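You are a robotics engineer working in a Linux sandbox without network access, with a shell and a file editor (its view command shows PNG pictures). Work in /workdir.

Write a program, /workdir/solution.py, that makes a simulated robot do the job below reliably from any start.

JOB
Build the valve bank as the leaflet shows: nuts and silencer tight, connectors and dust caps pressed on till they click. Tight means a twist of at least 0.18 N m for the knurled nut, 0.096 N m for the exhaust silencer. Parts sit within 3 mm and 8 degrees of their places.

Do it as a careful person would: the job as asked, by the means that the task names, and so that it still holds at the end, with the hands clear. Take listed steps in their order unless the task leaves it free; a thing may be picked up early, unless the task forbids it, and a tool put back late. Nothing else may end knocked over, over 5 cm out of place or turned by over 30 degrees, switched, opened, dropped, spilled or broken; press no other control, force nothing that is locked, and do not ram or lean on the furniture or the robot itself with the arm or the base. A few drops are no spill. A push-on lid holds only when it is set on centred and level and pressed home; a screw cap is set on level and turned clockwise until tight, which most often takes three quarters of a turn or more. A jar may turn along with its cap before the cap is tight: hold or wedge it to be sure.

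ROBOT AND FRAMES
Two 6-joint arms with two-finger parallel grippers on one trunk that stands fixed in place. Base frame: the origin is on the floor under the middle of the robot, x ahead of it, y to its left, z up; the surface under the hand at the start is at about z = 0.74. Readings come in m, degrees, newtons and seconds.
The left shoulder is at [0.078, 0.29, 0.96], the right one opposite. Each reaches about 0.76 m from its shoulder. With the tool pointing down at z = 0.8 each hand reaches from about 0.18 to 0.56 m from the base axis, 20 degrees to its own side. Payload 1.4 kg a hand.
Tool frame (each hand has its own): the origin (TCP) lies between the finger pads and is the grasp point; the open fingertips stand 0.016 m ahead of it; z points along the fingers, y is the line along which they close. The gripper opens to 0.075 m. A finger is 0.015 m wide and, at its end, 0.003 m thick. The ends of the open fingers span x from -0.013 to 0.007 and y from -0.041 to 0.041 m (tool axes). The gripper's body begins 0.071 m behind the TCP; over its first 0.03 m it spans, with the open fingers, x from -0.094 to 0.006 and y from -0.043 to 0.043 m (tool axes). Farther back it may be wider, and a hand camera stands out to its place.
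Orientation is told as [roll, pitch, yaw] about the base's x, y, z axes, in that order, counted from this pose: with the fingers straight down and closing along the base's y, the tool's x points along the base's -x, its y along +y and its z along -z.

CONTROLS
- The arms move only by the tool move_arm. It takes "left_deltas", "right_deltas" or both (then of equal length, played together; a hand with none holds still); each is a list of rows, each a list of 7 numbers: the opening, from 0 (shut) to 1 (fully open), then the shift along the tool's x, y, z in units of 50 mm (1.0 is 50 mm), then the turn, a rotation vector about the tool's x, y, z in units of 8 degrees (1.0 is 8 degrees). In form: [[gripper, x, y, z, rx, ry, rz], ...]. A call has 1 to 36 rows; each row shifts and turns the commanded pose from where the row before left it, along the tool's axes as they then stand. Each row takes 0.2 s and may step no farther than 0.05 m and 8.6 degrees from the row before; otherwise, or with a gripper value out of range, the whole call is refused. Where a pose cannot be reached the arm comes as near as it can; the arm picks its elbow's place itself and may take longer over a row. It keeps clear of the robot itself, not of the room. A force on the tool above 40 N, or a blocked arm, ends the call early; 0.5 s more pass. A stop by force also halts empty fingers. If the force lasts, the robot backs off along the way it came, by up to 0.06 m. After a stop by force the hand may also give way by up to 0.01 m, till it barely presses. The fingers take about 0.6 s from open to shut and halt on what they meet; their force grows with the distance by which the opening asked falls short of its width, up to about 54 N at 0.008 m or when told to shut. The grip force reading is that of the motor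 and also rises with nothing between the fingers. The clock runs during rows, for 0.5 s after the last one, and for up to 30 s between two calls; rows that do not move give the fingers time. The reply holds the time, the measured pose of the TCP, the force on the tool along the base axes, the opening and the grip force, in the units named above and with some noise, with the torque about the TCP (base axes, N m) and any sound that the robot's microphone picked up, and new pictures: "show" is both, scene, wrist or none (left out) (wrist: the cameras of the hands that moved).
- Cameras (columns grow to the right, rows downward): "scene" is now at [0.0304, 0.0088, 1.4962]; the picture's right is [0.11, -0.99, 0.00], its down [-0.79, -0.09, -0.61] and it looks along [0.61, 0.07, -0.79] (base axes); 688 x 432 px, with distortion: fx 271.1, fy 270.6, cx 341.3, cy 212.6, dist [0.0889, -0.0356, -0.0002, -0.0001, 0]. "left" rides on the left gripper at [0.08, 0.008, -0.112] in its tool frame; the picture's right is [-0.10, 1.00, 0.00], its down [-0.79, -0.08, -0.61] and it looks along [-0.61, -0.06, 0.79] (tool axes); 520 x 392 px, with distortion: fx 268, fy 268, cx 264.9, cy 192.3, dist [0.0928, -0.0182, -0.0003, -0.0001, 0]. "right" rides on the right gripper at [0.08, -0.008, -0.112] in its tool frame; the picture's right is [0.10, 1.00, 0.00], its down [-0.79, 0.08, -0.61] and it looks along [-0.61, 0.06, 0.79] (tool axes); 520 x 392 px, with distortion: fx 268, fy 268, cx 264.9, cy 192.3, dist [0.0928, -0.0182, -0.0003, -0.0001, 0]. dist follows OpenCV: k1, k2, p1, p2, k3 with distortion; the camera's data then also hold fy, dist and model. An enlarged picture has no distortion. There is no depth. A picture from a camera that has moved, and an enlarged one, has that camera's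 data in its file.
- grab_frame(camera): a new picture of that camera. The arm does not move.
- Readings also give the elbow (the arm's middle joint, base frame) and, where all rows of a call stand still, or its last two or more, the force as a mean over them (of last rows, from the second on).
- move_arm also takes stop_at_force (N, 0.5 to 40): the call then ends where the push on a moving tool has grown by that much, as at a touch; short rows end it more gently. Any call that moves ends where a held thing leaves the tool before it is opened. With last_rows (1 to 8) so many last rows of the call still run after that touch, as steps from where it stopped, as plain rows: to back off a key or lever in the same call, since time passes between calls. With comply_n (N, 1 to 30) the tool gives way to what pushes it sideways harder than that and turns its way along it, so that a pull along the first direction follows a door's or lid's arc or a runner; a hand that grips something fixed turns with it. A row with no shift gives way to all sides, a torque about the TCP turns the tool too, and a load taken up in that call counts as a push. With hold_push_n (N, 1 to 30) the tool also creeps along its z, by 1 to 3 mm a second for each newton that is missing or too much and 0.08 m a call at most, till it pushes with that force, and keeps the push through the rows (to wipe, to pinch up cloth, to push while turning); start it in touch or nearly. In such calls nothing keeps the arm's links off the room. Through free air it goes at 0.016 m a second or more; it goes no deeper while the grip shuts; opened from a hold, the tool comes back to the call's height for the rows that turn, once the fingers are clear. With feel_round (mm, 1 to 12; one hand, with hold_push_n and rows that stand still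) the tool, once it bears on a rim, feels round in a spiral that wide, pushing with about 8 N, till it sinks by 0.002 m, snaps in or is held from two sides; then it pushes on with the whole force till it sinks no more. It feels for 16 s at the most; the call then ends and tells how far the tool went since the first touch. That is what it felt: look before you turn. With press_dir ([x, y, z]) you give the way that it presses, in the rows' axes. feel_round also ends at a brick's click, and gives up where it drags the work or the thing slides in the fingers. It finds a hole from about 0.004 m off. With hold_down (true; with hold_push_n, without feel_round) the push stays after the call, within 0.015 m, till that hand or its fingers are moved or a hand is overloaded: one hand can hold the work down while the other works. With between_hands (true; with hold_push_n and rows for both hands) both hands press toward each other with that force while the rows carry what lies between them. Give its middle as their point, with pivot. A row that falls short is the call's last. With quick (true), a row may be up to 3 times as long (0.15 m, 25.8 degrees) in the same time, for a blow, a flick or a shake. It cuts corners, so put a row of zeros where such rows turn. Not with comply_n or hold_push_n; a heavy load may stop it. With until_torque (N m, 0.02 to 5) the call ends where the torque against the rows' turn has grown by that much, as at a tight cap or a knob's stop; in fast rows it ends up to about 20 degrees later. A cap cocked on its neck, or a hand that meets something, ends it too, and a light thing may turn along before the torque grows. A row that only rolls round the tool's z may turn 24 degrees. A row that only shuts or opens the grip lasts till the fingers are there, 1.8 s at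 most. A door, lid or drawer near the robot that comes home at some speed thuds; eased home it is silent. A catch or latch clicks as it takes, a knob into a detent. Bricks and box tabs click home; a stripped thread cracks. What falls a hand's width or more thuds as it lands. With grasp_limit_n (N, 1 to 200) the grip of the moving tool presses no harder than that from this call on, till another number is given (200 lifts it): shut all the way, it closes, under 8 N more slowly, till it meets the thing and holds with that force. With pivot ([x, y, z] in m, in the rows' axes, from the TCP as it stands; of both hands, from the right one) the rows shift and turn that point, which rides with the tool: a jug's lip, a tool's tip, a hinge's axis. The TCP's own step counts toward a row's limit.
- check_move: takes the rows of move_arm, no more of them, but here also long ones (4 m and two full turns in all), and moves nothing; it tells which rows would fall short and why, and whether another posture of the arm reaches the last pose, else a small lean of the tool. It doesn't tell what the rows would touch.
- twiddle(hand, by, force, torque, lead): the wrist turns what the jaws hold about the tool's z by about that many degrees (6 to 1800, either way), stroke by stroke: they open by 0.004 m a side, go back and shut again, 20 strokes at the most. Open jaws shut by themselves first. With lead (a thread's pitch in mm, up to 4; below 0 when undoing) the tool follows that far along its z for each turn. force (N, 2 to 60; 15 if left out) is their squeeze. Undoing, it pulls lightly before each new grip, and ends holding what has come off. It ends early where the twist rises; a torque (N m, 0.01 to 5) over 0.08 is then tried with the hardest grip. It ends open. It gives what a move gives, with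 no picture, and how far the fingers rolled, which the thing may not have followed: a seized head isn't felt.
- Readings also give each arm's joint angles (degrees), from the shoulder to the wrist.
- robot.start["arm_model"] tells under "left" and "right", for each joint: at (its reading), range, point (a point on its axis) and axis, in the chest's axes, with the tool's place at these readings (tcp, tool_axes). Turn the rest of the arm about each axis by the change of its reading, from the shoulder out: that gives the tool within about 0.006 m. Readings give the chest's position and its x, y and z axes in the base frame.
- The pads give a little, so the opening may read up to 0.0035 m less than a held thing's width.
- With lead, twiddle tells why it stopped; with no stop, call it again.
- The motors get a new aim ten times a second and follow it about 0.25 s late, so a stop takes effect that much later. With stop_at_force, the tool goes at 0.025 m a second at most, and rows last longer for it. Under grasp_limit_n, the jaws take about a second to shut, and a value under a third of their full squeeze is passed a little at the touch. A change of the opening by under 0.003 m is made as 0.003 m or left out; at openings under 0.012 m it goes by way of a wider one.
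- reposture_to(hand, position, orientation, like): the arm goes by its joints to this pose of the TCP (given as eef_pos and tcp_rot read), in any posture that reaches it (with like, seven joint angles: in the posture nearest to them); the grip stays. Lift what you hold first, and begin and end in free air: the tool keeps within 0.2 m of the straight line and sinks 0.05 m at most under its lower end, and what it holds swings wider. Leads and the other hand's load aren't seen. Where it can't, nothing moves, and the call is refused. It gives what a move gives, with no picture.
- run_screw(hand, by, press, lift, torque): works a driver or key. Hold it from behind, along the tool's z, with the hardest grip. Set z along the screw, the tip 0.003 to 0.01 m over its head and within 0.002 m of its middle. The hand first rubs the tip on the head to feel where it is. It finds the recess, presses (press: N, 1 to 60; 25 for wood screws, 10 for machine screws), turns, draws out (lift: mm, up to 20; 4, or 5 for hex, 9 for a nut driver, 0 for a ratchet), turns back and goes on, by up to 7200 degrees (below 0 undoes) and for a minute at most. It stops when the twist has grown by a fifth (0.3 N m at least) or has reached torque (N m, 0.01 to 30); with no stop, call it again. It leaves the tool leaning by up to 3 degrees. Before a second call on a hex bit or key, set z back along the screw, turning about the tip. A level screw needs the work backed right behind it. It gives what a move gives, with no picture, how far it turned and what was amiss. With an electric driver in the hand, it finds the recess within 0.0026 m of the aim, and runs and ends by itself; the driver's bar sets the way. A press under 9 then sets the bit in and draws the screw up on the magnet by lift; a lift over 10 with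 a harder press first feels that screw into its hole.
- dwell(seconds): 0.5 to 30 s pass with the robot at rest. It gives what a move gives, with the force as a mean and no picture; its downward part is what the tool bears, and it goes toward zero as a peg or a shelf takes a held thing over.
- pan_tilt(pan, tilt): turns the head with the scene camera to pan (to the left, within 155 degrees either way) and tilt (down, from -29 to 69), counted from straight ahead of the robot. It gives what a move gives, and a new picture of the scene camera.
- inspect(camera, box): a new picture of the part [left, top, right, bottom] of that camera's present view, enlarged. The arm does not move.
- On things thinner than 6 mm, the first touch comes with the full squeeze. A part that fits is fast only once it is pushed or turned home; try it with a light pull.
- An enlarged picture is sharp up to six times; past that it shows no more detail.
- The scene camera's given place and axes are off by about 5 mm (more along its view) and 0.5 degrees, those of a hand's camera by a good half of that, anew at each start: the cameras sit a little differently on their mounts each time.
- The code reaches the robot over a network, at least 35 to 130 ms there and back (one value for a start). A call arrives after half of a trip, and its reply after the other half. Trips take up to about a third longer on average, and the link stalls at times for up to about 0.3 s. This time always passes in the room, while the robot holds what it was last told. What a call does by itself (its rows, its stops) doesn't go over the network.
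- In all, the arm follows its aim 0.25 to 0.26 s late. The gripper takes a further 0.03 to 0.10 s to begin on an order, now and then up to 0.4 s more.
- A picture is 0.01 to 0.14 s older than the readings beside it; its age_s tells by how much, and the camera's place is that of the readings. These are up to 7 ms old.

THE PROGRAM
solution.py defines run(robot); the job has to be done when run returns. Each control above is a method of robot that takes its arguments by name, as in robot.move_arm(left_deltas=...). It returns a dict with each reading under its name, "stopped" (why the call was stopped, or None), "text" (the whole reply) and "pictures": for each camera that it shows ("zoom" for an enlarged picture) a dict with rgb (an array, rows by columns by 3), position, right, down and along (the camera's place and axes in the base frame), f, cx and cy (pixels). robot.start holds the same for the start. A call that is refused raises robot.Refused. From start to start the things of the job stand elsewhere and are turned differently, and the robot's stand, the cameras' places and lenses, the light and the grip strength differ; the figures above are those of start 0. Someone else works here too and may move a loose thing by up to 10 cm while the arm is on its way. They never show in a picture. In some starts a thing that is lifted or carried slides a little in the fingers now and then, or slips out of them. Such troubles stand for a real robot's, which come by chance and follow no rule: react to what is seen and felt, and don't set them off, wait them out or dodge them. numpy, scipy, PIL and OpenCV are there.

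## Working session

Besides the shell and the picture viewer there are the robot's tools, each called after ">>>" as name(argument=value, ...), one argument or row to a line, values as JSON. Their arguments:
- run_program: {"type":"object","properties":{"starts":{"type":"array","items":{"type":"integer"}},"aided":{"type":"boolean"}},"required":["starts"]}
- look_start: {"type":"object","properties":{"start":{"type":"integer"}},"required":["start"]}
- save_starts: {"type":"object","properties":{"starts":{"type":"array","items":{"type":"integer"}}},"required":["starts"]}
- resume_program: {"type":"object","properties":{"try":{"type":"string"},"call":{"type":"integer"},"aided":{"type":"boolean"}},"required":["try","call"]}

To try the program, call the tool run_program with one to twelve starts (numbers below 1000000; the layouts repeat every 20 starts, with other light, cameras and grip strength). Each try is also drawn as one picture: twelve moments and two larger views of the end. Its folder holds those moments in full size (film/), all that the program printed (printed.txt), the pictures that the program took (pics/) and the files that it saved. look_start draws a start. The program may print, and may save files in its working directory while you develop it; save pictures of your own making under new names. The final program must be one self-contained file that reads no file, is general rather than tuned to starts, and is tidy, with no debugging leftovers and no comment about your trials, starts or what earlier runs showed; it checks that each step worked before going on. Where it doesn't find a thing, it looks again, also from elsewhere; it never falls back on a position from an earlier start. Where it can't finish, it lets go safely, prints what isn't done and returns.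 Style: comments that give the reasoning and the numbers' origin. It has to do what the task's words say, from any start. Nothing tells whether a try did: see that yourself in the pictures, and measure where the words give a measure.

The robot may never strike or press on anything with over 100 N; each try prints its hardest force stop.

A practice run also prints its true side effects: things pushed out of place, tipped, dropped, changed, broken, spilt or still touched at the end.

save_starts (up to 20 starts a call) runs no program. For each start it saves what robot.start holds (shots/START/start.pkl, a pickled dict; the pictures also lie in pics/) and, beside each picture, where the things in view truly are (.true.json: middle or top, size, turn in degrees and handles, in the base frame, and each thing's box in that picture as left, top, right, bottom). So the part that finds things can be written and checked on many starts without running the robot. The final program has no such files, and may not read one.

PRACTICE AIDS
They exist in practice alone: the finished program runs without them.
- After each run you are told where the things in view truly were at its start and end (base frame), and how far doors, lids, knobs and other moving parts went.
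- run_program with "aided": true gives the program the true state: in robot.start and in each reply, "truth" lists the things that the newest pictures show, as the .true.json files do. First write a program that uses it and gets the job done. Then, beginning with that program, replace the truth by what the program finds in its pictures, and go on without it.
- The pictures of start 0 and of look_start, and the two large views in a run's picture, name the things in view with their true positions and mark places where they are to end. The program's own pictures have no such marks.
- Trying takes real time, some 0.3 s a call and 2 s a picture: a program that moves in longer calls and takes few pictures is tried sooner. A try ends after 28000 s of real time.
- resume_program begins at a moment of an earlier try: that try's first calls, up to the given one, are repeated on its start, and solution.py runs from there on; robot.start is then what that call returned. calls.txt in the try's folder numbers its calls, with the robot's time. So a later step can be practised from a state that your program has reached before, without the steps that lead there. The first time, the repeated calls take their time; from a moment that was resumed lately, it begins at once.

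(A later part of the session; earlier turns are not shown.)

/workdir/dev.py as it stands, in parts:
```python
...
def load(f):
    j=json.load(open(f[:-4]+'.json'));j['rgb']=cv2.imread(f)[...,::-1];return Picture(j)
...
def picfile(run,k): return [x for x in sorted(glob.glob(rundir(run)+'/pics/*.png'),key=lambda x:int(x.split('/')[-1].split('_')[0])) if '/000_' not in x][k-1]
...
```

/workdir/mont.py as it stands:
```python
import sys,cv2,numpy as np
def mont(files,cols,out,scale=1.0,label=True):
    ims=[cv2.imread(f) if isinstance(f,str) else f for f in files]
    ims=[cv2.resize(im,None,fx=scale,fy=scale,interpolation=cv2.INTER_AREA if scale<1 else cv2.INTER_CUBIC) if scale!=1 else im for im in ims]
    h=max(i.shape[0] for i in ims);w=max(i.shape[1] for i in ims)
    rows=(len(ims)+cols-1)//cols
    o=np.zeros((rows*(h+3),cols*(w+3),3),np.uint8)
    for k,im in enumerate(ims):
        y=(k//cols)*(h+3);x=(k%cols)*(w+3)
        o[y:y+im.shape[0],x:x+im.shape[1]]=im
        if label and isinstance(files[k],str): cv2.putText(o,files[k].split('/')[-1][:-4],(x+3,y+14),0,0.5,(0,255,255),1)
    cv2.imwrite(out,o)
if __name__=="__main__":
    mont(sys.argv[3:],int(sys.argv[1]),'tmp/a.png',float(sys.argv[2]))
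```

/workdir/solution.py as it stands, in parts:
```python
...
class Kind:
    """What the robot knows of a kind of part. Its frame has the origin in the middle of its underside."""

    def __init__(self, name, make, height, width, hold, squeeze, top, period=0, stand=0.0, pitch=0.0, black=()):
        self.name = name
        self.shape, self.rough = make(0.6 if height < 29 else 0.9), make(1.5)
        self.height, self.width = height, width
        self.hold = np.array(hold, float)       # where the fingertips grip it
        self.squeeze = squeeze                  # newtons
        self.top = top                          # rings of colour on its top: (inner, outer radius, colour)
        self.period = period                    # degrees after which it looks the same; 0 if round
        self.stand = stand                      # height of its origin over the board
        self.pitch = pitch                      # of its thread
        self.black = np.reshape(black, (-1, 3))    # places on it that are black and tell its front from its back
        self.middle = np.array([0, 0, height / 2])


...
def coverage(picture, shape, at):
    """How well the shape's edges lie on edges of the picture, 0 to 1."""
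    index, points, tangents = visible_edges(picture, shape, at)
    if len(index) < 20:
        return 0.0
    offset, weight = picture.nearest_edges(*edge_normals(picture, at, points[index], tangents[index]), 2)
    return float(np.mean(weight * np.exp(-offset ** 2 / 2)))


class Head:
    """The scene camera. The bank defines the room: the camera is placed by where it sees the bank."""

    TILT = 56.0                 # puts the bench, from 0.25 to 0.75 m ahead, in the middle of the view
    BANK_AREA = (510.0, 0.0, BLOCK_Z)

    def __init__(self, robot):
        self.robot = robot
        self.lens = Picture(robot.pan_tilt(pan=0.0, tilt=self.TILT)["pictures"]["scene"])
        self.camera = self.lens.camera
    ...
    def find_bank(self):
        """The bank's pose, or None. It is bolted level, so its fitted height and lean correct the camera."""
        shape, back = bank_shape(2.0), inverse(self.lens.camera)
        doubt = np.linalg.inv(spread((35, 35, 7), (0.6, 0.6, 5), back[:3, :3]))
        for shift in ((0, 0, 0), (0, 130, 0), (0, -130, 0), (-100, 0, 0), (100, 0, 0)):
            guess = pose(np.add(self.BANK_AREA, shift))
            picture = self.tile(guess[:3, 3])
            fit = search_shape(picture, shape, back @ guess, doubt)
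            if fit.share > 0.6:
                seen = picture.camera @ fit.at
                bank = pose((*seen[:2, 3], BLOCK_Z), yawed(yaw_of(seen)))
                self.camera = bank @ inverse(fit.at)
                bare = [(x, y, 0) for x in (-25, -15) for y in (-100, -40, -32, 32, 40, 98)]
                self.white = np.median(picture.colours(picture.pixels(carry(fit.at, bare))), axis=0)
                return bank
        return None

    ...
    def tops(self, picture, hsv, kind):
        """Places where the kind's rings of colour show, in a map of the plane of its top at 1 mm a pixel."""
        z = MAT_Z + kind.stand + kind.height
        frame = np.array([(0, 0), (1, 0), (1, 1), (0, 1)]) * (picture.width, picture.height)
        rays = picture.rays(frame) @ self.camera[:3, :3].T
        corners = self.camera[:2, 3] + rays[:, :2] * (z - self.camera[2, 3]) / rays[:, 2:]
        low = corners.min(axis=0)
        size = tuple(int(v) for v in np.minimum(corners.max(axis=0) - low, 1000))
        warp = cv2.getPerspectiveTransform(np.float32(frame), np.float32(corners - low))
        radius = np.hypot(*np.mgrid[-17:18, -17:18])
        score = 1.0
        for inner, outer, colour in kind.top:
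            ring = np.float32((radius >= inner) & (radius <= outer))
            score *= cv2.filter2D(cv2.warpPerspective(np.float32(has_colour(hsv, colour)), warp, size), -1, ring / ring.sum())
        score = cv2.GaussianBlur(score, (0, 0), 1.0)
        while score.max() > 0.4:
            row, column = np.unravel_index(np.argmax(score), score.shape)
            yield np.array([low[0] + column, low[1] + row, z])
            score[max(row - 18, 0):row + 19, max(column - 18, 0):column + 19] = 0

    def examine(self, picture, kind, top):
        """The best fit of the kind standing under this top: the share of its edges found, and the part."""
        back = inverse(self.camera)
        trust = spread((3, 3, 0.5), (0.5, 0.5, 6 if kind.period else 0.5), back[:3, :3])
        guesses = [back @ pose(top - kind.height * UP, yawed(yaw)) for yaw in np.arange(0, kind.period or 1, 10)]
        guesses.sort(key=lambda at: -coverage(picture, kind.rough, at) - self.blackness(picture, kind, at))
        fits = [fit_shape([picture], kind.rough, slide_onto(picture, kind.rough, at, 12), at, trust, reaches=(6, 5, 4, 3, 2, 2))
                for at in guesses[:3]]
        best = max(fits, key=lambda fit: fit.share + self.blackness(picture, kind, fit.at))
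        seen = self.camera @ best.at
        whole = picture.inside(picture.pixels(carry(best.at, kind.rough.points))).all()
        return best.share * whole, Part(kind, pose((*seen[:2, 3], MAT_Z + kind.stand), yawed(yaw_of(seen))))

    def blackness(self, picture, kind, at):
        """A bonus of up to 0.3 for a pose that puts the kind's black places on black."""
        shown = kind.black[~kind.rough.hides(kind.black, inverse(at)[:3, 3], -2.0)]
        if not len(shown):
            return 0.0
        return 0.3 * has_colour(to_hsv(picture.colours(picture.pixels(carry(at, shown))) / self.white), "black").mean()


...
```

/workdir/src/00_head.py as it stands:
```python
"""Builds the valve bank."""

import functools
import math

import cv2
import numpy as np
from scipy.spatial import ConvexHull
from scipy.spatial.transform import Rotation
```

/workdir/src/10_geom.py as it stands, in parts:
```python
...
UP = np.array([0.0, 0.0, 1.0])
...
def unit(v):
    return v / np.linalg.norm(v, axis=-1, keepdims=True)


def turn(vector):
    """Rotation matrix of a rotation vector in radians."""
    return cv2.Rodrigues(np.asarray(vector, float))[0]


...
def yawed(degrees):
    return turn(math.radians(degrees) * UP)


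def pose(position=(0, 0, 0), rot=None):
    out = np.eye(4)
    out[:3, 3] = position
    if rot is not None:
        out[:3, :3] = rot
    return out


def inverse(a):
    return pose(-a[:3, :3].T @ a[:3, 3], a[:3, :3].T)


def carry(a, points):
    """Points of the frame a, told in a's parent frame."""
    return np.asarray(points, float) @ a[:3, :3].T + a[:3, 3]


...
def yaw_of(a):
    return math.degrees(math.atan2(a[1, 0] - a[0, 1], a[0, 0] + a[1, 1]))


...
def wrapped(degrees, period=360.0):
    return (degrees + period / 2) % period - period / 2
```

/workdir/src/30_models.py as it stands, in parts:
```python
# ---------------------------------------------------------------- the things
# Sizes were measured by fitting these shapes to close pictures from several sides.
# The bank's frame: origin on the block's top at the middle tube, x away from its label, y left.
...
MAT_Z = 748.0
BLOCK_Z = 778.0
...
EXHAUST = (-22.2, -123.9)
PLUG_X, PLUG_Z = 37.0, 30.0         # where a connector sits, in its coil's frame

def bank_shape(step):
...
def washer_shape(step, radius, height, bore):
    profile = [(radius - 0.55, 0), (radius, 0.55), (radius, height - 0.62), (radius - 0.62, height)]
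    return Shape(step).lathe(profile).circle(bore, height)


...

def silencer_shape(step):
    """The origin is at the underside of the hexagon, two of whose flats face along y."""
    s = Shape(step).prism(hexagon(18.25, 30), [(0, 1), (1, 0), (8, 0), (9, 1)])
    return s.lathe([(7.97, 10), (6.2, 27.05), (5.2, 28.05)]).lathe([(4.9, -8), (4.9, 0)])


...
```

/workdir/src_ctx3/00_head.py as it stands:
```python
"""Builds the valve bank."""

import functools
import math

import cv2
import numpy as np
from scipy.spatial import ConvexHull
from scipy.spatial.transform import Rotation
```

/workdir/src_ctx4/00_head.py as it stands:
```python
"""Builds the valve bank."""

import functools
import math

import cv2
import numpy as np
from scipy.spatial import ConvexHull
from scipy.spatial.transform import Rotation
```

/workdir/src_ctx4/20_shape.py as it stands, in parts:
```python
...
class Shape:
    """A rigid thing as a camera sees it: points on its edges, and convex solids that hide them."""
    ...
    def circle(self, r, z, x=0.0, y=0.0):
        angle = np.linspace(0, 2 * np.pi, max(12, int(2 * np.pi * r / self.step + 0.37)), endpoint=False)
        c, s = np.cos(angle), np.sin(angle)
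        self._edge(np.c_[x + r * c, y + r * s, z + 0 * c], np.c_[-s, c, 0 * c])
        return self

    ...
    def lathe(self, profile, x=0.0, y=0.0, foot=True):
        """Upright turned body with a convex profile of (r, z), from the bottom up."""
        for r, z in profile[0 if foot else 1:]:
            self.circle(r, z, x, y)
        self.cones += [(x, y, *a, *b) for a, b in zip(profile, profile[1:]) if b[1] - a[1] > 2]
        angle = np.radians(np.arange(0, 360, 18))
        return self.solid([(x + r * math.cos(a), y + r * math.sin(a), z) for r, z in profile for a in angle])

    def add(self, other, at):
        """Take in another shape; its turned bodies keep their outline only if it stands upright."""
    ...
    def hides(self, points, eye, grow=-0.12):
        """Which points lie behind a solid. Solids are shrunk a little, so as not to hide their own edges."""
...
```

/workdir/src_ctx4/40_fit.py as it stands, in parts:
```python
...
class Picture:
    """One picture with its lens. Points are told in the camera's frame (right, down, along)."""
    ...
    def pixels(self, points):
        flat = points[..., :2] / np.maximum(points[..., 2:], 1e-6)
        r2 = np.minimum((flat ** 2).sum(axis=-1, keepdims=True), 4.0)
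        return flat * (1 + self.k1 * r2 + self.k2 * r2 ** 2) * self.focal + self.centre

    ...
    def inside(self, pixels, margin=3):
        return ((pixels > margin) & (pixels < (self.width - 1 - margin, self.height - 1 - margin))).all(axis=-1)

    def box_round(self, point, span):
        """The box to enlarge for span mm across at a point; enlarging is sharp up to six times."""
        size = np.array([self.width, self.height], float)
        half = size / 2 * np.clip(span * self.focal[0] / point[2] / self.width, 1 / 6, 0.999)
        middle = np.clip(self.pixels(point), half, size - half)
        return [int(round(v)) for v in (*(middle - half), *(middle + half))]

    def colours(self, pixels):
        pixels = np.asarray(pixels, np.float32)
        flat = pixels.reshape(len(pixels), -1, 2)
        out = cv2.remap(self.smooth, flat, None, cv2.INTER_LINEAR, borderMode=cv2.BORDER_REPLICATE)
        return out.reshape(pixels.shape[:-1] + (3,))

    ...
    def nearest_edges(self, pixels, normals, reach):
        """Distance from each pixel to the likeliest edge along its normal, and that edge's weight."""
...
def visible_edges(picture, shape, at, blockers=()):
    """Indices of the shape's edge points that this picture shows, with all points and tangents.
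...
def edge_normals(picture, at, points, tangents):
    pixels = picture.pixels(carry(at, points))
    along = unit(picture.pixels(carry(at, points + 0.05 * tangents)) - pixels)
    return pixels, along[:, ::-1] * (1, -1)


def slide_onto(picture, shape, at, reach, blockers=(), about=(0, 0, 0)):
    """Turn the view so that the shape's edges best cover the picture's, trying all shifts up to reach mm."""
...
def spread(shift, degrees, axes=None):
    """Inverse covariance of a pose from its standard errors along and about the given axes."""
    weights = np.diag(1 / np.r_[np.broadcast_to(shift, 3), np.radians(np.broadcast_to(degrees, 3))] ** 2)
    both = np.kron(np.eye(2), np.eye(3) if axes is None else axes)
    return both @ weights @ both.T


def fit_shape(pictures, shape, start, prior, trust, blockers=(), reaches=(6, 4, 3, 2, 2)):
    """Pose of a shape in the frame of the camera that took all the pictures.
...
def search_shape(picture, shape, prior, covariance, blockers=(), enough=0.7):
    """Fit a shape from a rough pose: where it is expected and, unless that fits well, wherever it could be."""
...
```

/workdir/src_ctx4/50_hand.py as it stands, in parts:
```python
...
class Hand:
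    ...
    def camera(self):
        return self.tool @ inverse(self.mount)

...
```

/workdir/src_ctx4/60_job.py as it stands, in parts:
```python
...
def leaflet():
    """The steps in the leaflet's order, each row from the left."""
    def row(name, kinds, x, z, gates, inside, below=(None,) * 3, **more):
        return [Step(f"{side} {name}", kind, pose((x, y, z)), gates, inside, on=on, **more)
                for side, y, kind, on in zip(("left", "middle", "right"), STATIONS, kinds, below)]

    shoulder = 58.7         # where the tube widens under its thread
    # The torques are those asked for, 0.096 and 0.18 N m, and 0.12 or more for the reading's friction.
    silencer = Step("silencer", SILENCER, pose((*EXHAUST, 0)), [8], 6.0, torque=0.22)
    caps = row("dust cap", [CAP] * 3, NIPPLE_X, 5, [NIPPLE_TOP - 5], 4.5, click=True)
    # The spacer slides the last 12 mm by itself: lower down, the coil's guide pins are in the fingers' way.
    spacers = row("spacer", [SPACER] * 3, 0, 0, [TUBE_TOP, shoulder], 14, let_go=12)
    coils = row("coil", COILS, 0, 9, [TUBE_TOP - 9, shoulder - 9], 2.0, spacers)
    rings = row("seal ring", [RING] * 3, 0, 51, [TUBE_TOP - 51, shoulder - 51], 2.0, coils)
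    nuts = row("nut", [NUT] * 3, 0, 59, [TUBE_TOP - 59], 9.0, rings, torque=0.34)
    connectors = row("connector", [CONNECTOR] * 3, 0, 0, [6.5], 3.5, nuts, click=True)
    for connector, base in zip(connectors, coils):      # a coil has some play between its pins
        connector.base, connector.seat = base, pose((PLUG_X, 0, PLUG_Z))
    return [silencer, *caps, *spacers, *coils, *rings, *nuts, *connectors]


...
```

View /workdir/tmp/a.png

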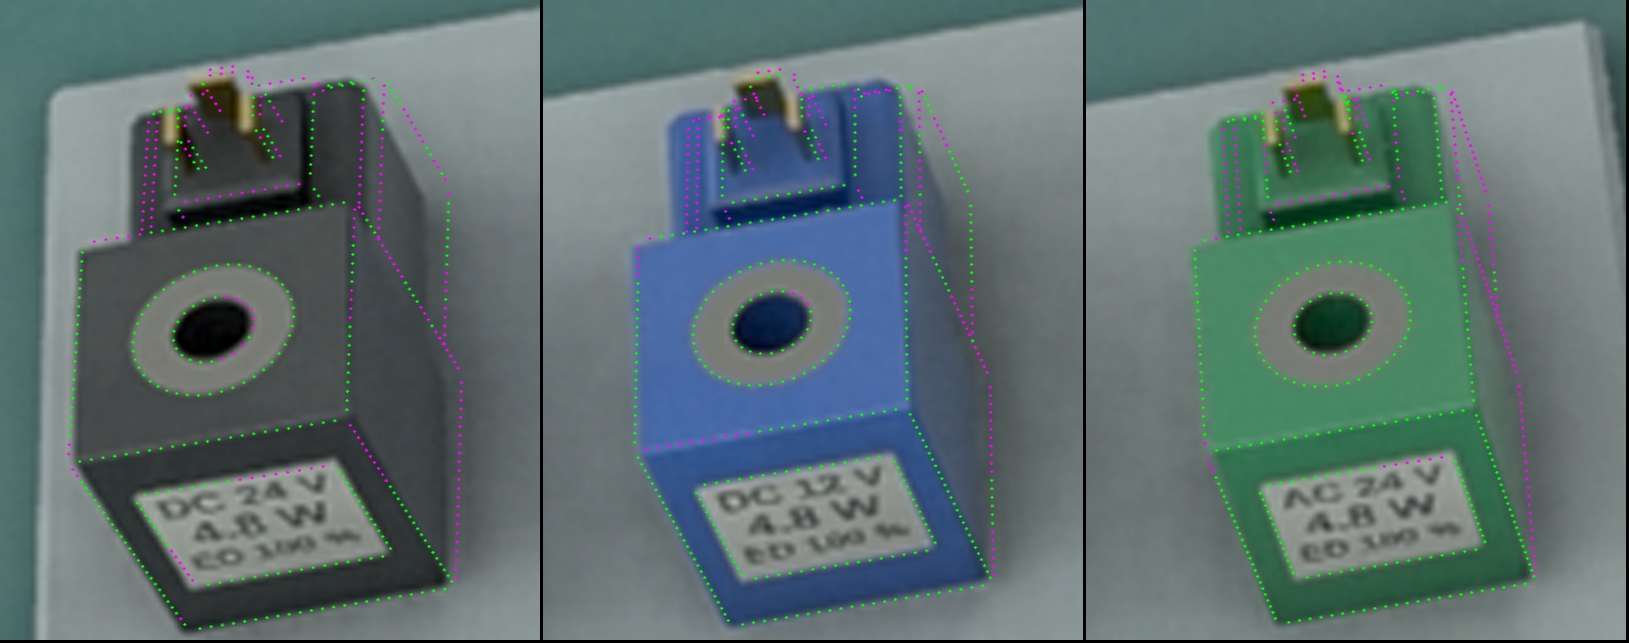

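```bash
cd /workdir; cat > src/45_find.py <<'E'
# ---------------------------------------------------------------- the kinds of part

class Kind:
    """What the robot knows of a kind of part. Its frame has the origin in the middle of its underside."""

    def __init__(self, name, make, height, width, top, hold=(0, 0, 0), squeeze=0, rests=(), grips=(),
                 period=0, stand=0.0, pitch=0.0, black=()):
        self.name = name
        self.shape, self.rough = make(0.6 if height < 29 else 0.9), make(1.5)
        self.height, self.width = height, width
        self.top = top                          # rings of colour on its top: (inner, outer radius, colour)
        self.hold = np.array(hold, float)       # where the fingertips grip it to fit it
        self.squeeze = squeeze                  # newtons
        self.rests = unit(np.array([-UP, *rests], float))       # its sides that can face down
        self.grips = grips                      # to turn it over: (point between the pads, closing axis, width)
        self.period = period                    # degrees after which it looks the same; 0 if round
        self.stand = stand                      # height of its origin over the board
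        self.pitch = pitch                      # of its thread
        self.black = np.reshape(black, (-1, 3))    # places on it that are black and tell its front from its back
        self.middle = np.array([0, 0, height / 2])

    def resting(self, down, yaw, spot):
        """Its pose when it lies on a spot with this side down."""
        rot = yawed(yaw) @ turn(math.acos(-down[2]) * unit(np.cross(UP, down) + (1e-9, 0, 0)))
        points = self.rough.points @ rot.T
        return pose(spot - np.r_[points.mean(axis=0)[:2], points[:, 2].min()], rot)


FLANK = (0, 1, 0)
FACES = [FLANK, (0, -1, 0), (1, 0, 0), (-1, 0, 0), UP]


def round_grips(height, width):
    return [((0, 0, height / 2), 0, width), ((0, 0, height / 2), 2, height)]


def washer(name, radius, height, bore, squeeze, colour, pitch=0.0):
    return Kind(name, lambda step: washer_shape(step, radius, height, bore), height, 2 * radius,
                [(0, bore - 1.5, "shade"), (bore + 2, radius - 2, colour)],
                (-1.5, 0, 2.2), squeeze, [FLANK], round_grips(height, 2 * radius), pitch=pitch)


def coil(colour):
    return Kind(colour + " coil", coil_shape, 42, 36, [(0, 3.5, "shade"), (6.5, 9, "grey"), (12, 16, colour)],
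                (4, 0, 22), 30, FACES, [((15.85, 0, 17), 0, 68), ((6, 0, 21), 1, 36), ((9, 0, 21), 2, 42)], period=360)


SILENCER = Kind("silencer", silencer_shape, 28, 18.25, [(0, 4, "brown")], (-1.5, 0, 2.5), 20,
                [(0, 1, 0.15)], [((0, 0, 18), 0, 14), ((0, 0, 10), 2, 36)], period=60, stand=10, pitch=1.0)
CAP = Kind("dust cap", cap_shape, 14, 18, [(0, 7, "yellow")], (-1.5, 0, 3), 20, [FLANK, UP], round_grips(14, 18))
SPACER = washer("spacer", 14, 9, 5.3, 20, "steel")
COILS = [coil(colour) for colour in ("black", "blue", "green")]     # from the left, as on the leaflet
RING = washer("seal ring", 12.5, 8, 5.3, 10, "red")
NUT = washer("nut", 13, 13, 4.3, 25, "brass", pitch=1.25)
CONNECTOR = Kind("connector", connector_shape, 30, 28, [(0, 2.5, "orange"), (6, 11, "grey")], (0, 0, 17), 45,
                 FACES, [((6, 0, 17), 0, 40), ((0, 0, 15), 1, 28), ((0, 0, 15), 2, 30)], period=360,
                 black=[(x, 6.5 * math.cos(a), 17 + 6.5 * math.sin(a)) for x in (19, 22, 25) for a in np.arange(0, 6.2, 0.4)])
# These two are only in the way: the silencer's holder, and whatever lies about unrecognised.
HOLDER = Kind("holder", holder_shape, 10, 28, [(0, 12, "black")], period=90)
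UNKNOWN = Kind("unknown thing", lambda step: washer_shape(step, 11, 18, 5), 18, 22, [])
KINDS = [SILENCER, CAP, SPACER, *COILS, RING, NUT, CONNECTOR]


class Part:
    def __init__(self, kind, at, strayed=False):
        self.kind, self.at = kind, at
        self.strayed = strayed                  # it has left its place, so it may lie any way up and on anything
        self.width = kind.width                 # across the grip


# ---------------------------------------------------------------- finding the parts from the head

# Hue (degrees), saturation and value, with the block's top taken as white. The ranges lie round
# what the head camera showed in several lights.
ANY = (-999, 999)
COLOURS = {
    "bench": ((155, 195), (0.2, 1), (0.2, 0.8)),
    "board": (ANY, (0, 0.2), (0.58, 9)),
    "shade": (ANY, ANY, (0, 0.55)),
    "black": (ANY, (0, 0.45), (0, 0.42)),
    "grey": (ANY, (0, 0.22), (0.45, 0.88)),
    "steel": (ANY, (0, 0.2), (0.8, 1.25)),
    "red": ((-15, 14), (0.5, 1), (0.5, 9)),
    "orange": ((15, 36), (0.45, 1), (0.8, 9)),
    "brown": ((18, 37), (0.45, 1), (0.35, 1)),
    "brass": ((35, 47), (0.5, 0.78), (0.68, 1.08)),
    "yellow": ((43, 58), (0.7, 1), (0.92, 9)),
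    "green": ((115, 153), (0.38, 1), (0.45, 9)),
    "blue": ((205, 240), (0.45, 1), (0.55, 9)),
}


def to_hsv(rgb):
    hsv = cv2.cvtColor(np.float32(rgb).reshape(1, -1, 3), cv2.COLOR_RGB2HSV).reshape(rgb.shape)
    hsv[..., 0] = wrapped(hsv[..., 0] - 120) + 120          # keep the reds together
    return hsv


def has_colour(hsv, name):
    return np.all([(hsv[..., k] >= low) & (hsv[..., k] <= high) for k, (low, high) in enumerate(COLOURS[name])], axis=0)


def coverage(picture, shape, at, blockers=()):
    """How well the shape's edges lie on edges of the picture, 0 to 1."""
    index, points, tangents = visible_edges(picture, shape, at, blockers)
    if len(index) < 20:
        return 0.0
    offset, weight = picture.nearest_edges(*edge_normals(picture, at, points[index], tangents[index]), 2)
    return float(np.mean(weight * np.exp(-offset ** 2 / 2)))


class Head:
    """The scene camera. The bank defines the room: the camera is placed by where it sees the bank."""

    # Pan and tilt. The first puts the bench, from 0.25 to 0.75 m ahead, in the middle of the view.
    POSES = [(0.0, 56.0), (0.0, 48.0), (12.0, 56.0), (-12.0, 56.0)]
    BANK_AREA = (510.0, 0.0, BLOCK_Z)

    def __init__(self, robot, pan, tilt):
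        self.robot = robot
        self.lens = Picture(robot.pan_tilt(pan=pan, tilt=tilt)["pictures"]["scene"])
        self.camera = self.lens.camera
        self.white = None

    def tile(self, point, span=500):
        box = self.lens.box_round(carry(inverse(self.camera), point), span)
        return Picture(self.robot.inspect(camera="scene", box=box)["pictures"]["zoom"])

    def find_bank(self):
        """The bank's pose, or None. It is bolted level, so its fitted height and lean correct the camera."""
        shape, back = bank_shape(2.0), inverse(self.lens.camera)
        doubt = np.linalg.inv(spread((35, 35, 7), (0.6, 0.6, 5), back[:3, :3]))
        for shift in ((0, 0, 0), (0, 130, 0), (0, -130, 0), (-100, 0, 0), (100, 0, 0)):
            guess = pose(np.add(self.BANK_AREA, shift))
            picture = self.tile(guess[:3, 3])
            fit = search_shape(picture, shape, back @ guess, doubt)
            if fit.share > 0.6:
                seen = picture.camera @ fit.at
                bank = pose((*seen[:2, 3], BLOCK_Z), yawed(yaw_of(seen)))
                self.camera = bank @ inverse(fit.at)
                bare = [(x, y, 0) for x in (-25, -15) for y in (-100, -40, -32, 32, 40, 98)]
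                self.white = np.median(picture.colours(picture.pixels(carry(fit.at, bare))), axis=0)
                return bank
        return None

    def survey(self, kinds, built, bank):
        """A list of Part: those of these kinds that stand upright on the bench, and unknown things."""
        found, odd, eye = [], [], self.camera[:3, 3]
        known = Shape().add(built, bank)
        for x, y in [(x, y) for x in (390, 600) for y in (340, 0, -340)]:
            picture = self.tile((x, y, MAT_Z))
            hsv = to_hsv(picture.smooth / self.white)
            odd.append(self.odd_points(picture, hsv, bank))
            for kind in kinds:
                found += [self.examine(picture, kind, top) for top in self.tops(picture, hsv, kind)
                          if not known.hides(top[None], eye, 3.0)[0]]
        parts = []
        for rating, part in sorted(found, key=lambda entry: -entry[0]):     # tiles overlap: keep the best sighting
            if rating > 0.52 and all(np.linalg.norm((part.at - other.at)[:2, 3]) > 15 for other in parts):
                parts.append(part)
                known.add(part.kind.rough, part.at)
        odd = np.unique(2 * np.round(np.vstack(odd) / 2), axis=0)           # one point for every 2 x 2 mm
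        odd = odd[~known.hides(odd, eye, 3.0)]
        self.odd = odd  #D
        while len(odd):
            crowd = cKDTree(odd).query_ball_point(odd, 12, return_length=True)
            if crowd.max() < 25:
                break
            near = np.linalg.norm(odd - odd[crowd.argmax()], axis=1) < 40
            parts.append(Part(UNKNOWN, pose(odd[near].mean(axis=0) - 4 * UP), strayed=True))
            odd = odd[~near]
        return parts

    def odd_points(self, picture, hsv, bank):
        """Points within the arms' reach, 4 mm over bench or block, that show neither bench nor board."""
        odd = np.uint8(~(has_colour(hsv, "bench") | has_colour(hsv, "board")))
        rows, columns = np.nonzero(cv2.morphologyEx(odd, cv2.MORPH_OPEN, np.ones((5, 5))))      # without the boards' rims
        rays = picture.rays(np.c_[columns, rows]) @ self.camera[:3, :3].T
        low, high = (self.camera[:3, 3] + rays * (z + 4 - self.camera[2, 3]) / rays[:, 2:] for z in (MAT_Z - 2, BLOCK_Z))
        on_block = (np.abs(carry(inverse(bank), high)[:, :2] - (-11, -20)) < (41, 128)).all(axis=1)
        points = np.where(on_block[:, None], high, low)
        return points[(np.abs(points[:, :2] - (450, 0)) < (220, 520)).all(axis=1)]

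    def tops(self, picture, hsv, kind):
        """Places where the kind's rings of colour show, in a map of the plane of its top at 1 mm a pixel."""
        z = MAT_Z + kind.stand + kind.height
        frame = np.array([(0, 0), (1, 0), (1, 1), (0, 1)]) * (picture.width, picture.height)
        rays = picture.rays(frame) @ self.camera[:3, :3].T
        corners = self.camera[:2, 3] + rays[:, :2] * (z - self.camera[2, 3]) / rays[:, 2:]
        low = corners.min(axis=0)
        size = tuple(int(v) for v in np.minimum(corners.max(axis=0) - low, 1000))
        warp = cv2.getPerspectiveTransform(np.float32(frame), np.float32(corners - low))
        radius = np.hypot(*np.mgrid[-17:18, -17:18])
        score = 1.0
        for inner, outer, colour in kind.top:
            ring = np.float32((radius >= inner) & (radius <= outer))
            score *= cv2.filter2D(cv2.warpPerspective(np.float32(has_colour(hsv, colour)), warp, size), -1, ring / ring.sum())
        score = cv2.GaussianBlur(score, (0, 0), 1.0)
        while score.max() > 0.4:
            row, column = np.unravel_index(np.argmax(score), score.shape)
            yield np.array([low[0] + column, low[1] + row, z])
            score[max(row - 18, 0):row + 19, max(column - 18, 0):column + 19] = 0

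    def examine(self, picture, kind, top):
        """The best fit of the kind standing under this top: the share of its edges found, and the part."""
        back = inverse(self.camera)
        trust = spread(3, (2, 2, 6 if kind.period else 0.5), back[:3, :3])
        guesses = [back @ pose(top - kind.height * UP, yawed(yaw)) for yaw in np.arange(0, kind.period or 1, 4)]
        guesses.sort(key=lambda at: -coverage(picture, kind.rough, at) - self.blackness(picture, kind, at))
        fits = [fit_shape([picture], kind.rough, slide_onto(picture, kind.rough, at, 12), at, trust, reaches=(6, 5, 4, 3, 2, 2))
                for at in guesses[:6]]
        best = max(fits, key=lambda fit: fit.share + self.blackness(picture, kind, fit.at))
        seen = self.camera @ best.at
        whole = picture.inside(picture.pixels(carry(best.at, kind.rough.points))).all()
        return best.share * whole, Part(kind, pose((*seen[:2, 3], MAT_Z + kind.stand), yawed(yaw_of(seen))))

    def blackness(self, picture, kind, at):
        """A bonus of up to 0.3 for a pose that puts the kind's black places on black."""
        shown = kind.black[~kind.rough.hides(kind.black, inverse(at)[:3, 3], -2.0)]
        if not len(shown):
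            return 0.0
        return 0.3 * has_colour(to_hsv(picture.colours(picture.pixels(carry(at, shown))) / self.white), "black").mean()
E
sed -i 's/from scipy.spatial import ConvexHull/from scipy.spatial import ConvexHull, cKDTree/' src/00_head.py dev.py
cat > t42.py <<'E'
from dev import *
class R:
    def __init__(s,run): s.run=run;s.k=0;s.files=[]
    def nxt(s):
        s.k+=1;f=picfile(s.run,s.k);j=json.load(open(f[:-4]+'.json'));j['rgb']=cv2.imread(f)[...,::-1];s.files.append(f);return {'pictures':{'scene':j,'zoom':j}}
    def pan_tilt(s,**k): return s.nxt()
    def inspect(s,**k): return s.nxt()
_ex=Head.examine
ALL=[]
def examine(self,picture,kind,top):
    r,p=_ex(self,picture,kind,top)
    if r: ALL.append((kind.name,r,p.at[:3,3]))
    return r,p
Head.examine=examine
def test(run,last=None,built=None):
    ALL.clear();t0=time.time();r=R(run);h=Head(r,0,0);bank=h.find_bank()
    if last: r.k=last-6
    parts=h.survey(KINDS+[HOLDER],built or bank_shape(1.5),bank)
    best={}
    for n,s,p in sorted(ALL,key=lambda e:-e[1]):
        if not any(np.linalg.norm(p[:2]-q[:2])<15 for _,q in best.get(n,[])): best.setdefault(n,[]).append((s,p))
    print(run,len(parts),'%.0fs'%(time.time()-t0),' '.join('%s:%s'%(n[:5],'/'.join('%.0f'%(100*s) for s,_ in v[:4])) for n,v in sorted(best.items())),'| odd',len(h.odd),[p.at[:3,3].round() for p in parts if p.kind is UNKNOWN])
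    return h,r,parts
if __name__=='__main__':
    for run in ['019_start2','021_start101','021_start103','022_start105','022_start106','022_start107','022_start108']: test(run)
    test('022_start105',26)
E
python3 t42.py
```

```text
019_start2 32 14s black:85/28 blue :79 conne:71/68/67 dust :76/73/72 green:82 holde:75/61/58/54 nut:81/80/79 seal :86/86/86 silen:72 space:78/76/71/47 | odd 1154 [array([566., 332., 746.]), array([595., 252., 746.]), array([569., 183., 746.]), array([610., 326., 746.]), array([ 576., -303.,  746.]), array([ 463., -140.,  778.]), array([ 558., -237.,  746.]), array([ 589., -367.,  746.])]
021_start101 31 12s black:85 blue :82 conne:73/72/71 dust :76/75/73 green:83 holde:70/69/62/56 nut:78/76/76 seal :86/85/84 silen:69 space:74/68/66/39 | odd 1164 [array([501., 207., 746.]), array([514., 280., 746.]), array([556., 266., 746.]), array([ 550., -372.,  746.]), array([574., 340., 746.]), array([ 667., -376.,  746.]), array([ 561., -436.,  746.]), array([ 460., -135.,  778.]), array([ 540., -305.,  746.])]
021_start103 28 10s black:74 blue :82 conne:66/64/62 dust :71/71/62 green:79 holde:82/62/62/55 nut:74/73/73 seal :85/85/83 silen:66/47/29 space:69/69/64/44 | odd 1004 [array([633., 245., 746.]), array([639., 320., 746.]), array([624., 178., 746.]), array([ 543., -348.,  746.]), array([ 417., -377.,  746.]), array([ 475., -134.,  778.])]
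022_start105 36 13s black:73 blue :83 conne:73/69/64 dust :77/73/73 green:81 holde:69/61/61/59 nut:75/75/74 seal :86/84/83 silen:59/30 space:72/71/65/44 | odd 2052 [array([492., 349., 746.]), array([530., 287., 746.]), array([564., 233., 746.]), array([ 644., -340.,  746.]), array([560., 307., 746.]), array([521., 372., 746.]), array([ 565., -361.,  746.]), array([ 583., -426.,  746.]), array([448., 372., 746.]), array([ 546., -296.,  746.]), array([527., 239., 746.]), array([ 530., -447.,  746.])]
022_start106 34 10s black:84 blue :82 conne:73/69/68 dust :75/75/73 green:80 holde:81/62/59/58 nut:77/77/76 seal :85/85/84 silen:69 space:74/72/68/47 | odd 1096 [array([457., 207., 746.]), array([466., 279., 746.]), array([ 647., -414.,  746.]), array([507., 269., 746.]), array([519., 342., 746.]), array([ 459., -144.,  778.]), array([466., 367., 746.]), array([ 518., -438.,  746.]), array([ 536., -377.,  746.])]
022_start107 33 11s black:70 blue :74 conne:68/68/65 dust :77/75/75 green:77 holde:64/62/56/55 nut:81/77/75 seal :86/85/84 silen:68/50 space:71/70/70/46 | odd 1408 [array([562., 266., 746.]), array([ 615., -310.,  746.]), array([571., 345., 746.]), array([575., 205., 746.]), array([524., 296., 746.]), array([ 465., -130.,  778.]), array([ 510., -278.,  746.]), array([ 539., -340.,  746.]), array([ 566., -402.,  746.])]
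022_start108 32 12s black:74 blue :82 conne:69/68/62 dust :73/71/66 green:80 holde:74/59/55/54 nut:77/76/74 seal :86/84/84 silen:66/35 space:76/72/64/41 | odd 1676 [array([463., 339., 746.]), array([490., 271., 746.]), array([ 564., -421.,  746.]), array([514., 212., 746.]), array([498., 356., 746.]), array([523., 290., 746.]), array([ 438., -426.,  746.]), array([ 466., -386.,  746.]), array([ 496., -323.,  746.]), array([ 468., -138.,  778.]), array([426., 368., 746.])]
022_start105 36 14s black:74 blue :84 conne:74/69/67 dust :78/75/74 green:83 holde:93/69/59/57 nut:75/75/74 seal :85/84/84 silen:46/37 space:71/70/64/49 | odd 1957 [array([496., 348., 746.]), array([531., 287., 746.]), array([ 649., -366.,  746.]), array([559., 233., 746.]), array([520., 372., 746.]), array([561., 308., 746.]), array([ 640., -330.,  746.]), array([ 565., -358.,  746.]), array([ 544., -296.,  746.]), array([ 584., -426.,  746.])]
```

```bash
cd /workdir; cat > t43.py <<'E'
from t42 import *
ims=[]
for run,last in (('022_start105',26),('022_start108',None)):
    h,r,parts=test(run,last)
    print([(p.at[:2,3].round()) for p in parts if p.kind is HOLDER])
    for f in r.files[-3:]:
        p=load(f);im=((p.rgb[...,::-1]/255.)**0.7*255).astype(np.uint8).copy()
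        for u,v in p.pixels(carry(inverse(h.camera),h.odd)): cv2.circle(im,(int(u),int(v)),1,(255,0,255),-1)
        for q in parts:
            if q.kind is HOLDER:
                u,v=p.pixels(carry(inverse(h.camera),q.at[:3,3]));cv2.circle(im,(int(u),int(v)),20,(0,255,255),1)
        ims.append(im)
        hsv=to_hsv(p.smooth/h.white);px=p.pixels(carry(inverse(h.camera),h.odd));px=px[p.inside(px)].astype(int)
        if len(px): print(np.percentile(hsv[px[:,1],px[:,0]],[2,10,50,90],axis=0).T.round(2).tolist())
mont(ims,3,'tmp/a.png',0.9)
E
python3 t43.py | cut -c1-250
```

```text
022_start105 36 14s black:74 blue :84 conne:74/69/67 dust :78/75/74 green:83 holde:93/69/59/57 nut:75/75/74 seal :85/84/84 silen:46/37 space:71/70/64/49 | odd 1957 [array([496., 348., 746.]), array([531., 287., 746.]), array([ 649., -366.,  746.]), a
[array([ 657., -343.]), array([517., 404.]), array([763.,   1.]), array([497., 391.]), array([481., 391.]), array([761., -19.]), array([461., 366.]), array([792., 147.])]
[[105.82, 144.49, 171.53, 198.54], [0.02, 0.03, 0.04, 0.05], [0.33, 0.4, 0.51, 0.58]]
[[72.96, 137.5, 148.79, 215.14], [0.01, 0.02, 0.04, 0.07], [0.21, 0.31, 0.54, 0.6]]
[[39.06, 44.14, 153.32, 180.21], [0.01, 0.02, 0.03, 0.29], [0.14, 0.34, 0.55, 0.62]]
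022_start108 32 13s black:74 blue :82 conne:69/68/62 dust :73/71/66 green:80 holde:74/59/55/54 nut:77/76/74 seal :86/84/84 silen:66/35 space:76/72/64/41 | odd 1676 [array([463., 339., 746.]), array([490., 271., 746.]), array([ 564., -421.,  746.]), a
[array([ 540., -400.]), array([464., 386.]), array([506., 393.])]
[[133.4, 142.72, 172.68, 204.19], [0.02, 0.03, 0.04, 0.05], [0.3, 0.39, 0.51, 0.58]]
[[114.08, 135.2, 145.72, 218.17], [0.0, 0.01, 0.04, 0.06], [0.23, 0.35, 0.53, 0.61]]
[[33.5, 35.03, 149.47, 181.8], [0.01, 0.02, 0.02, 0.56], [0.23, 0.44, 0.56, 0.62]]
```

View /workdir/tmp/a.png

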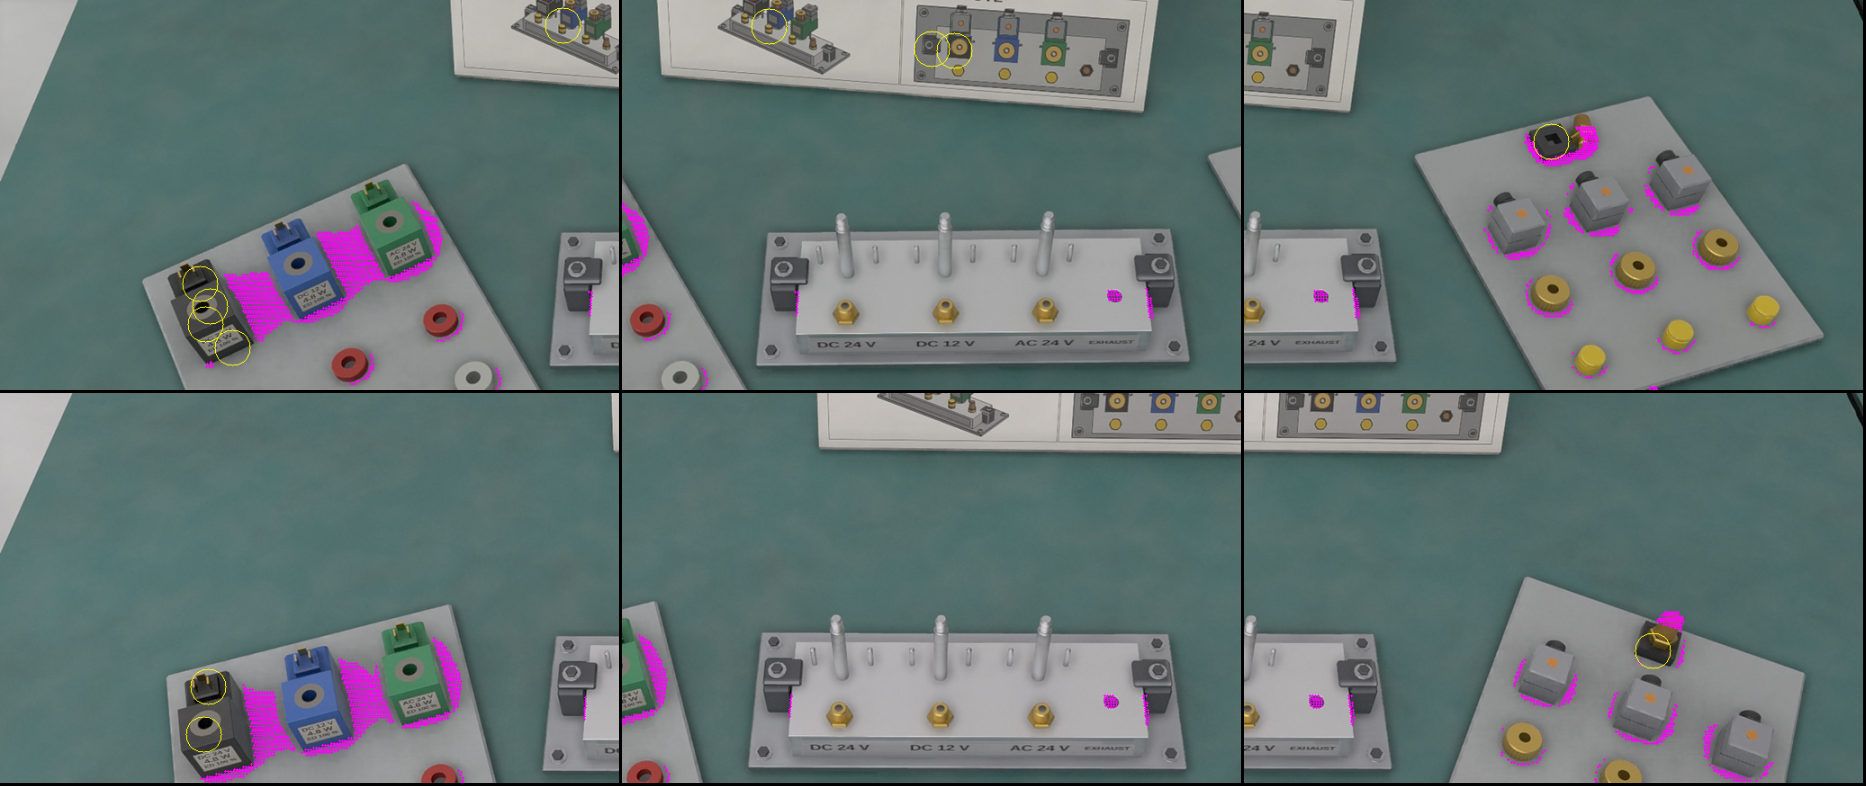

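```bash
cd /workdir; cat > sub.py <<'E'
def sub(f,a,b,n=1):
    s=open(f).read(); assert s.count(a)>=1,(f,a); assert n==0 or s.count(a)==n,(f,a,s.count(a)); open(f,'w').write(s.replace(a,b))
def between(f,a,b,new):
    s=open(f).read(); assert s.count(a)==1,(f,a,s.count(a)); i=s.index(a); j=s.index(b,i+len(a)) if b else len(s); open(f,'w').write(s[:i]+new+s[j:])
E
python3 - <<'E'
from sub import *
f='src/45_find.py'
sub(f,'"board": (ANY, (0, 0.2), (0.58, 9)),','"board": (ANY, (0, 0.2), (0.3, 9)),         # with the shadows on it')
between(f,'    def survey(self, kinds','    def tops(','''    def survey(self, kinds, built, bank):
        """A list of Part: those of these kinds that stand upright on the bench, and unknown things."""
        found, odd, eye = [], [], self.camera[:3, 3]
        known = Shape().add(built, bank).add(Shape().lathe([(5.3, 0), (5.3, 3)], *EXHAUST), bank)
        for x, y in [(x, y) for x in (390, 600) for y in (340, 0, -340)]:
            picture = self.tile((x, y, MAT_Z))
            hsv = to_hsv(picture.smooth / self.white)
            odd.append(self.odd_points(picture, hsv, bank))
            for kind in kinds:
                found += [self.examine(picture, kind, top) for top in self.tops(picture, hsv, kind)
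                          if self.in_reach(top) and not known.hides(top[None], eye, 3.0)[0]]
        parts = []
        # Tiles overlap, and a piece of one thing may pass for another: the best sighting stands.
        for rating, part in sorted(found, key=lambda entry: (entry[1].kind is HOLDER, -entry[0])):
            if rating > 0.52 and not known.hides(carry(part.at, [part.kind.middle]), eye, 1.0)[0]:
                parts.append(part)
                known.add(part.kind.rough, part.at)
        odd = np.unique(2 * np.round(np.vstack(odd) / 2), axis=0)           # one point for every 2 x 2 mm
        odd = odd[self.in_reach(odd) & ~known.hides(odd, eye, 4.0)]
        self.odd = odd  #D
        while len(odd):
            crowd = cKDTree(odd).query_ball_point(odd, 12, return_length=True)
            if crowd.max() < 25:
                break
            near = np.linalg.norm(odd - odd[crowd.argmax()], axis=1) < 40
            parts.append(Part(UNKNOWN, pose(odd[near].mean(axis=0) - 5 * UP), strayed=True))
            parts[-1].crowd = crowd.max()  #D
            odd = odd[~near]
        return parts

    @staticmethod
    def in_reach(points):
        return (np.abs(points[..., :2] - (465, 0)) < (245, 540)).all(axis=-1)

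    def odd_points(self, picture, hsv, bank):
        """Points, 5 mm over bench or block, that show a foreign colour, or a sharp edge that is not a board's rim."""
        bench = has_colour(hsv, "bench")
        foreign = cv2.morphologyEx(np.uint8(~bench & ~has_colour(hsv, "board")), cv2.MORPH_OPEN, np.ones((7, 7)))
        edge = np.hypot(*(cv2.Sobel(hsv[..., 2], cv2.CV_32F, *order, scale=0.125) for order in ((1, 0), (0, 1)))) > 0.035
        rows, columns = np.nonzero(foreign | edge & ~cv2.dilate(np.uint8(bench), np.ones((15, 15))))
        rays = picture.rays(np.c_[columns, rows]) @ self.camera[:3, :3].T
        low, high = (self.camera[:3, 3] + rays * (z + 5 - self.camera[2, 3]) / rays[:, 2:] for z in (MAT_Z - 3, BLOCK_Z + 1))
        on_block = (np.abs(carry(inverse(bank), high)[:, :2] - (-13, -20)) < (36, 120)).all(axis=1)
        return np.where(on_block[:, None], high, low)

''')
E
sed -i 's/\[p.at\[:3,3\].round() for p in parts if p.kind is UNKNOWN\]/[(*p.at[:3,3].round().astype(int).tolist(),int(p.crowd)) for p in parts if p.kind is UNKNOWN],[p.at[:2,3].round().tolist() for p in parts if p.kind is HOLDER]/' t42.py; python3 t42.py | cut -c1-330; python3 t43.py >/dev/null
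```

```text
019_start2 24 13s black:85/28 blue :79 conne:71/68/67 dust :76/73/72 green:82 holde:75/61/58/54 nut:81/80/79 seal :86/86/86 silen:72 space:78/76/71 | odd 607 [(657, -284, 745, 42), (474, 282, 745, 28), (462, 212, 745, 26)] [[561.0, 262.0]]
021_start101 24 11s black:85 blue :82 conne:73/72/71 dust :76/75/73 green:83 holde:70/62/56/55 nut:78/76/76 seal :86/85/84 silen:69 space:74/68/66 | odd 566 [(635, -357, 745, 39), (524, 358, 745, 31), (460, 383, 745, 29), (415, 242, 745, 27)] []
021_start103 26 9s black:74 blue :82 conne:66/64/62 dust :71/71/62 green:79 holde:82/62/62/51 nut:74/73/73 seal :85/85/83 silen:66/29 space:69/69/64/36 | odd 755 [(511, -329, 745, 44), (695, 65, 745, 38), (532, 203, 745, 36), (557, 345, 745, 34), (703, 9, 745, 34), (494, 352, 745, 33), (544, 275, 745, 28)] []
022_start105 25 12s black:73 blue :83 conne:73/69/64 dust :77/73/73 green:81 holde:69/61/59/57 nut:75/75/74 seal :86/84/83 silen:59/30 space:72/71/65/40 | odd 712 [(705, -132, 745, 53), (646, -339, 745, 39), (471, 203, 745, 30), (434, 264, 745, 27), (707, -85, 745, 25)] [[703.0, -174.0]]
022_start106 23 9s black:84 blue :82 conne:73/69/68 dust :75/75/73 green:80 holde:81/59/58/57 nut:77/77/76 seal :85/85/84 silen:69 space:74/72/68 | odd 497 [(614, -393, 745, 41), (403, 377, 745, 30), (368, 239, 745, 25)] [[480.0, 353.0]]
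022_start107 28 10s black:70 blue :74 conne:68/68/65 dust :77/75/75 green:77 holde:62/56/55/53 nut:81/77/75 seal :86/85/84 silen:68 space:71/70/70/38 | odd 506 [(617, -309, 745, 36), (447, 337, 745, 31), (462, 267, 745, 31), (477, 197, 745, 27), (528, 283, 745, 26)] [[437.0, -162.0], [509.0, 360.0], [534.0, 337.0]]
022_start108 21 11s black:74 blue :82 conne:69/68/62 dust :73/71/66 green:80 holde:74/59/55/54 nut:77/76/74 seal :86/84/84 silen:66/35 space:76/72/64/33 | odd 417 [(539, -399, 745, 38), (370, 332, 745, 25)] []
022_start105 25 11s black:74 blue :84 conne:74/69/67 dust :78/75/74 green:83 holde:93/69/57/57 nut:75/75/74 seal :85/84/84 silen:37 space:71/70/64/40 | odd 837 [(663, -371, 745, 76), (704, -145, 745, 58), (642, -331, 745, 35), (471, 204, 745, 30), (707, -93, 745, 30), (432, 267, 745, 27)] [[657.0, -343.0]]
```

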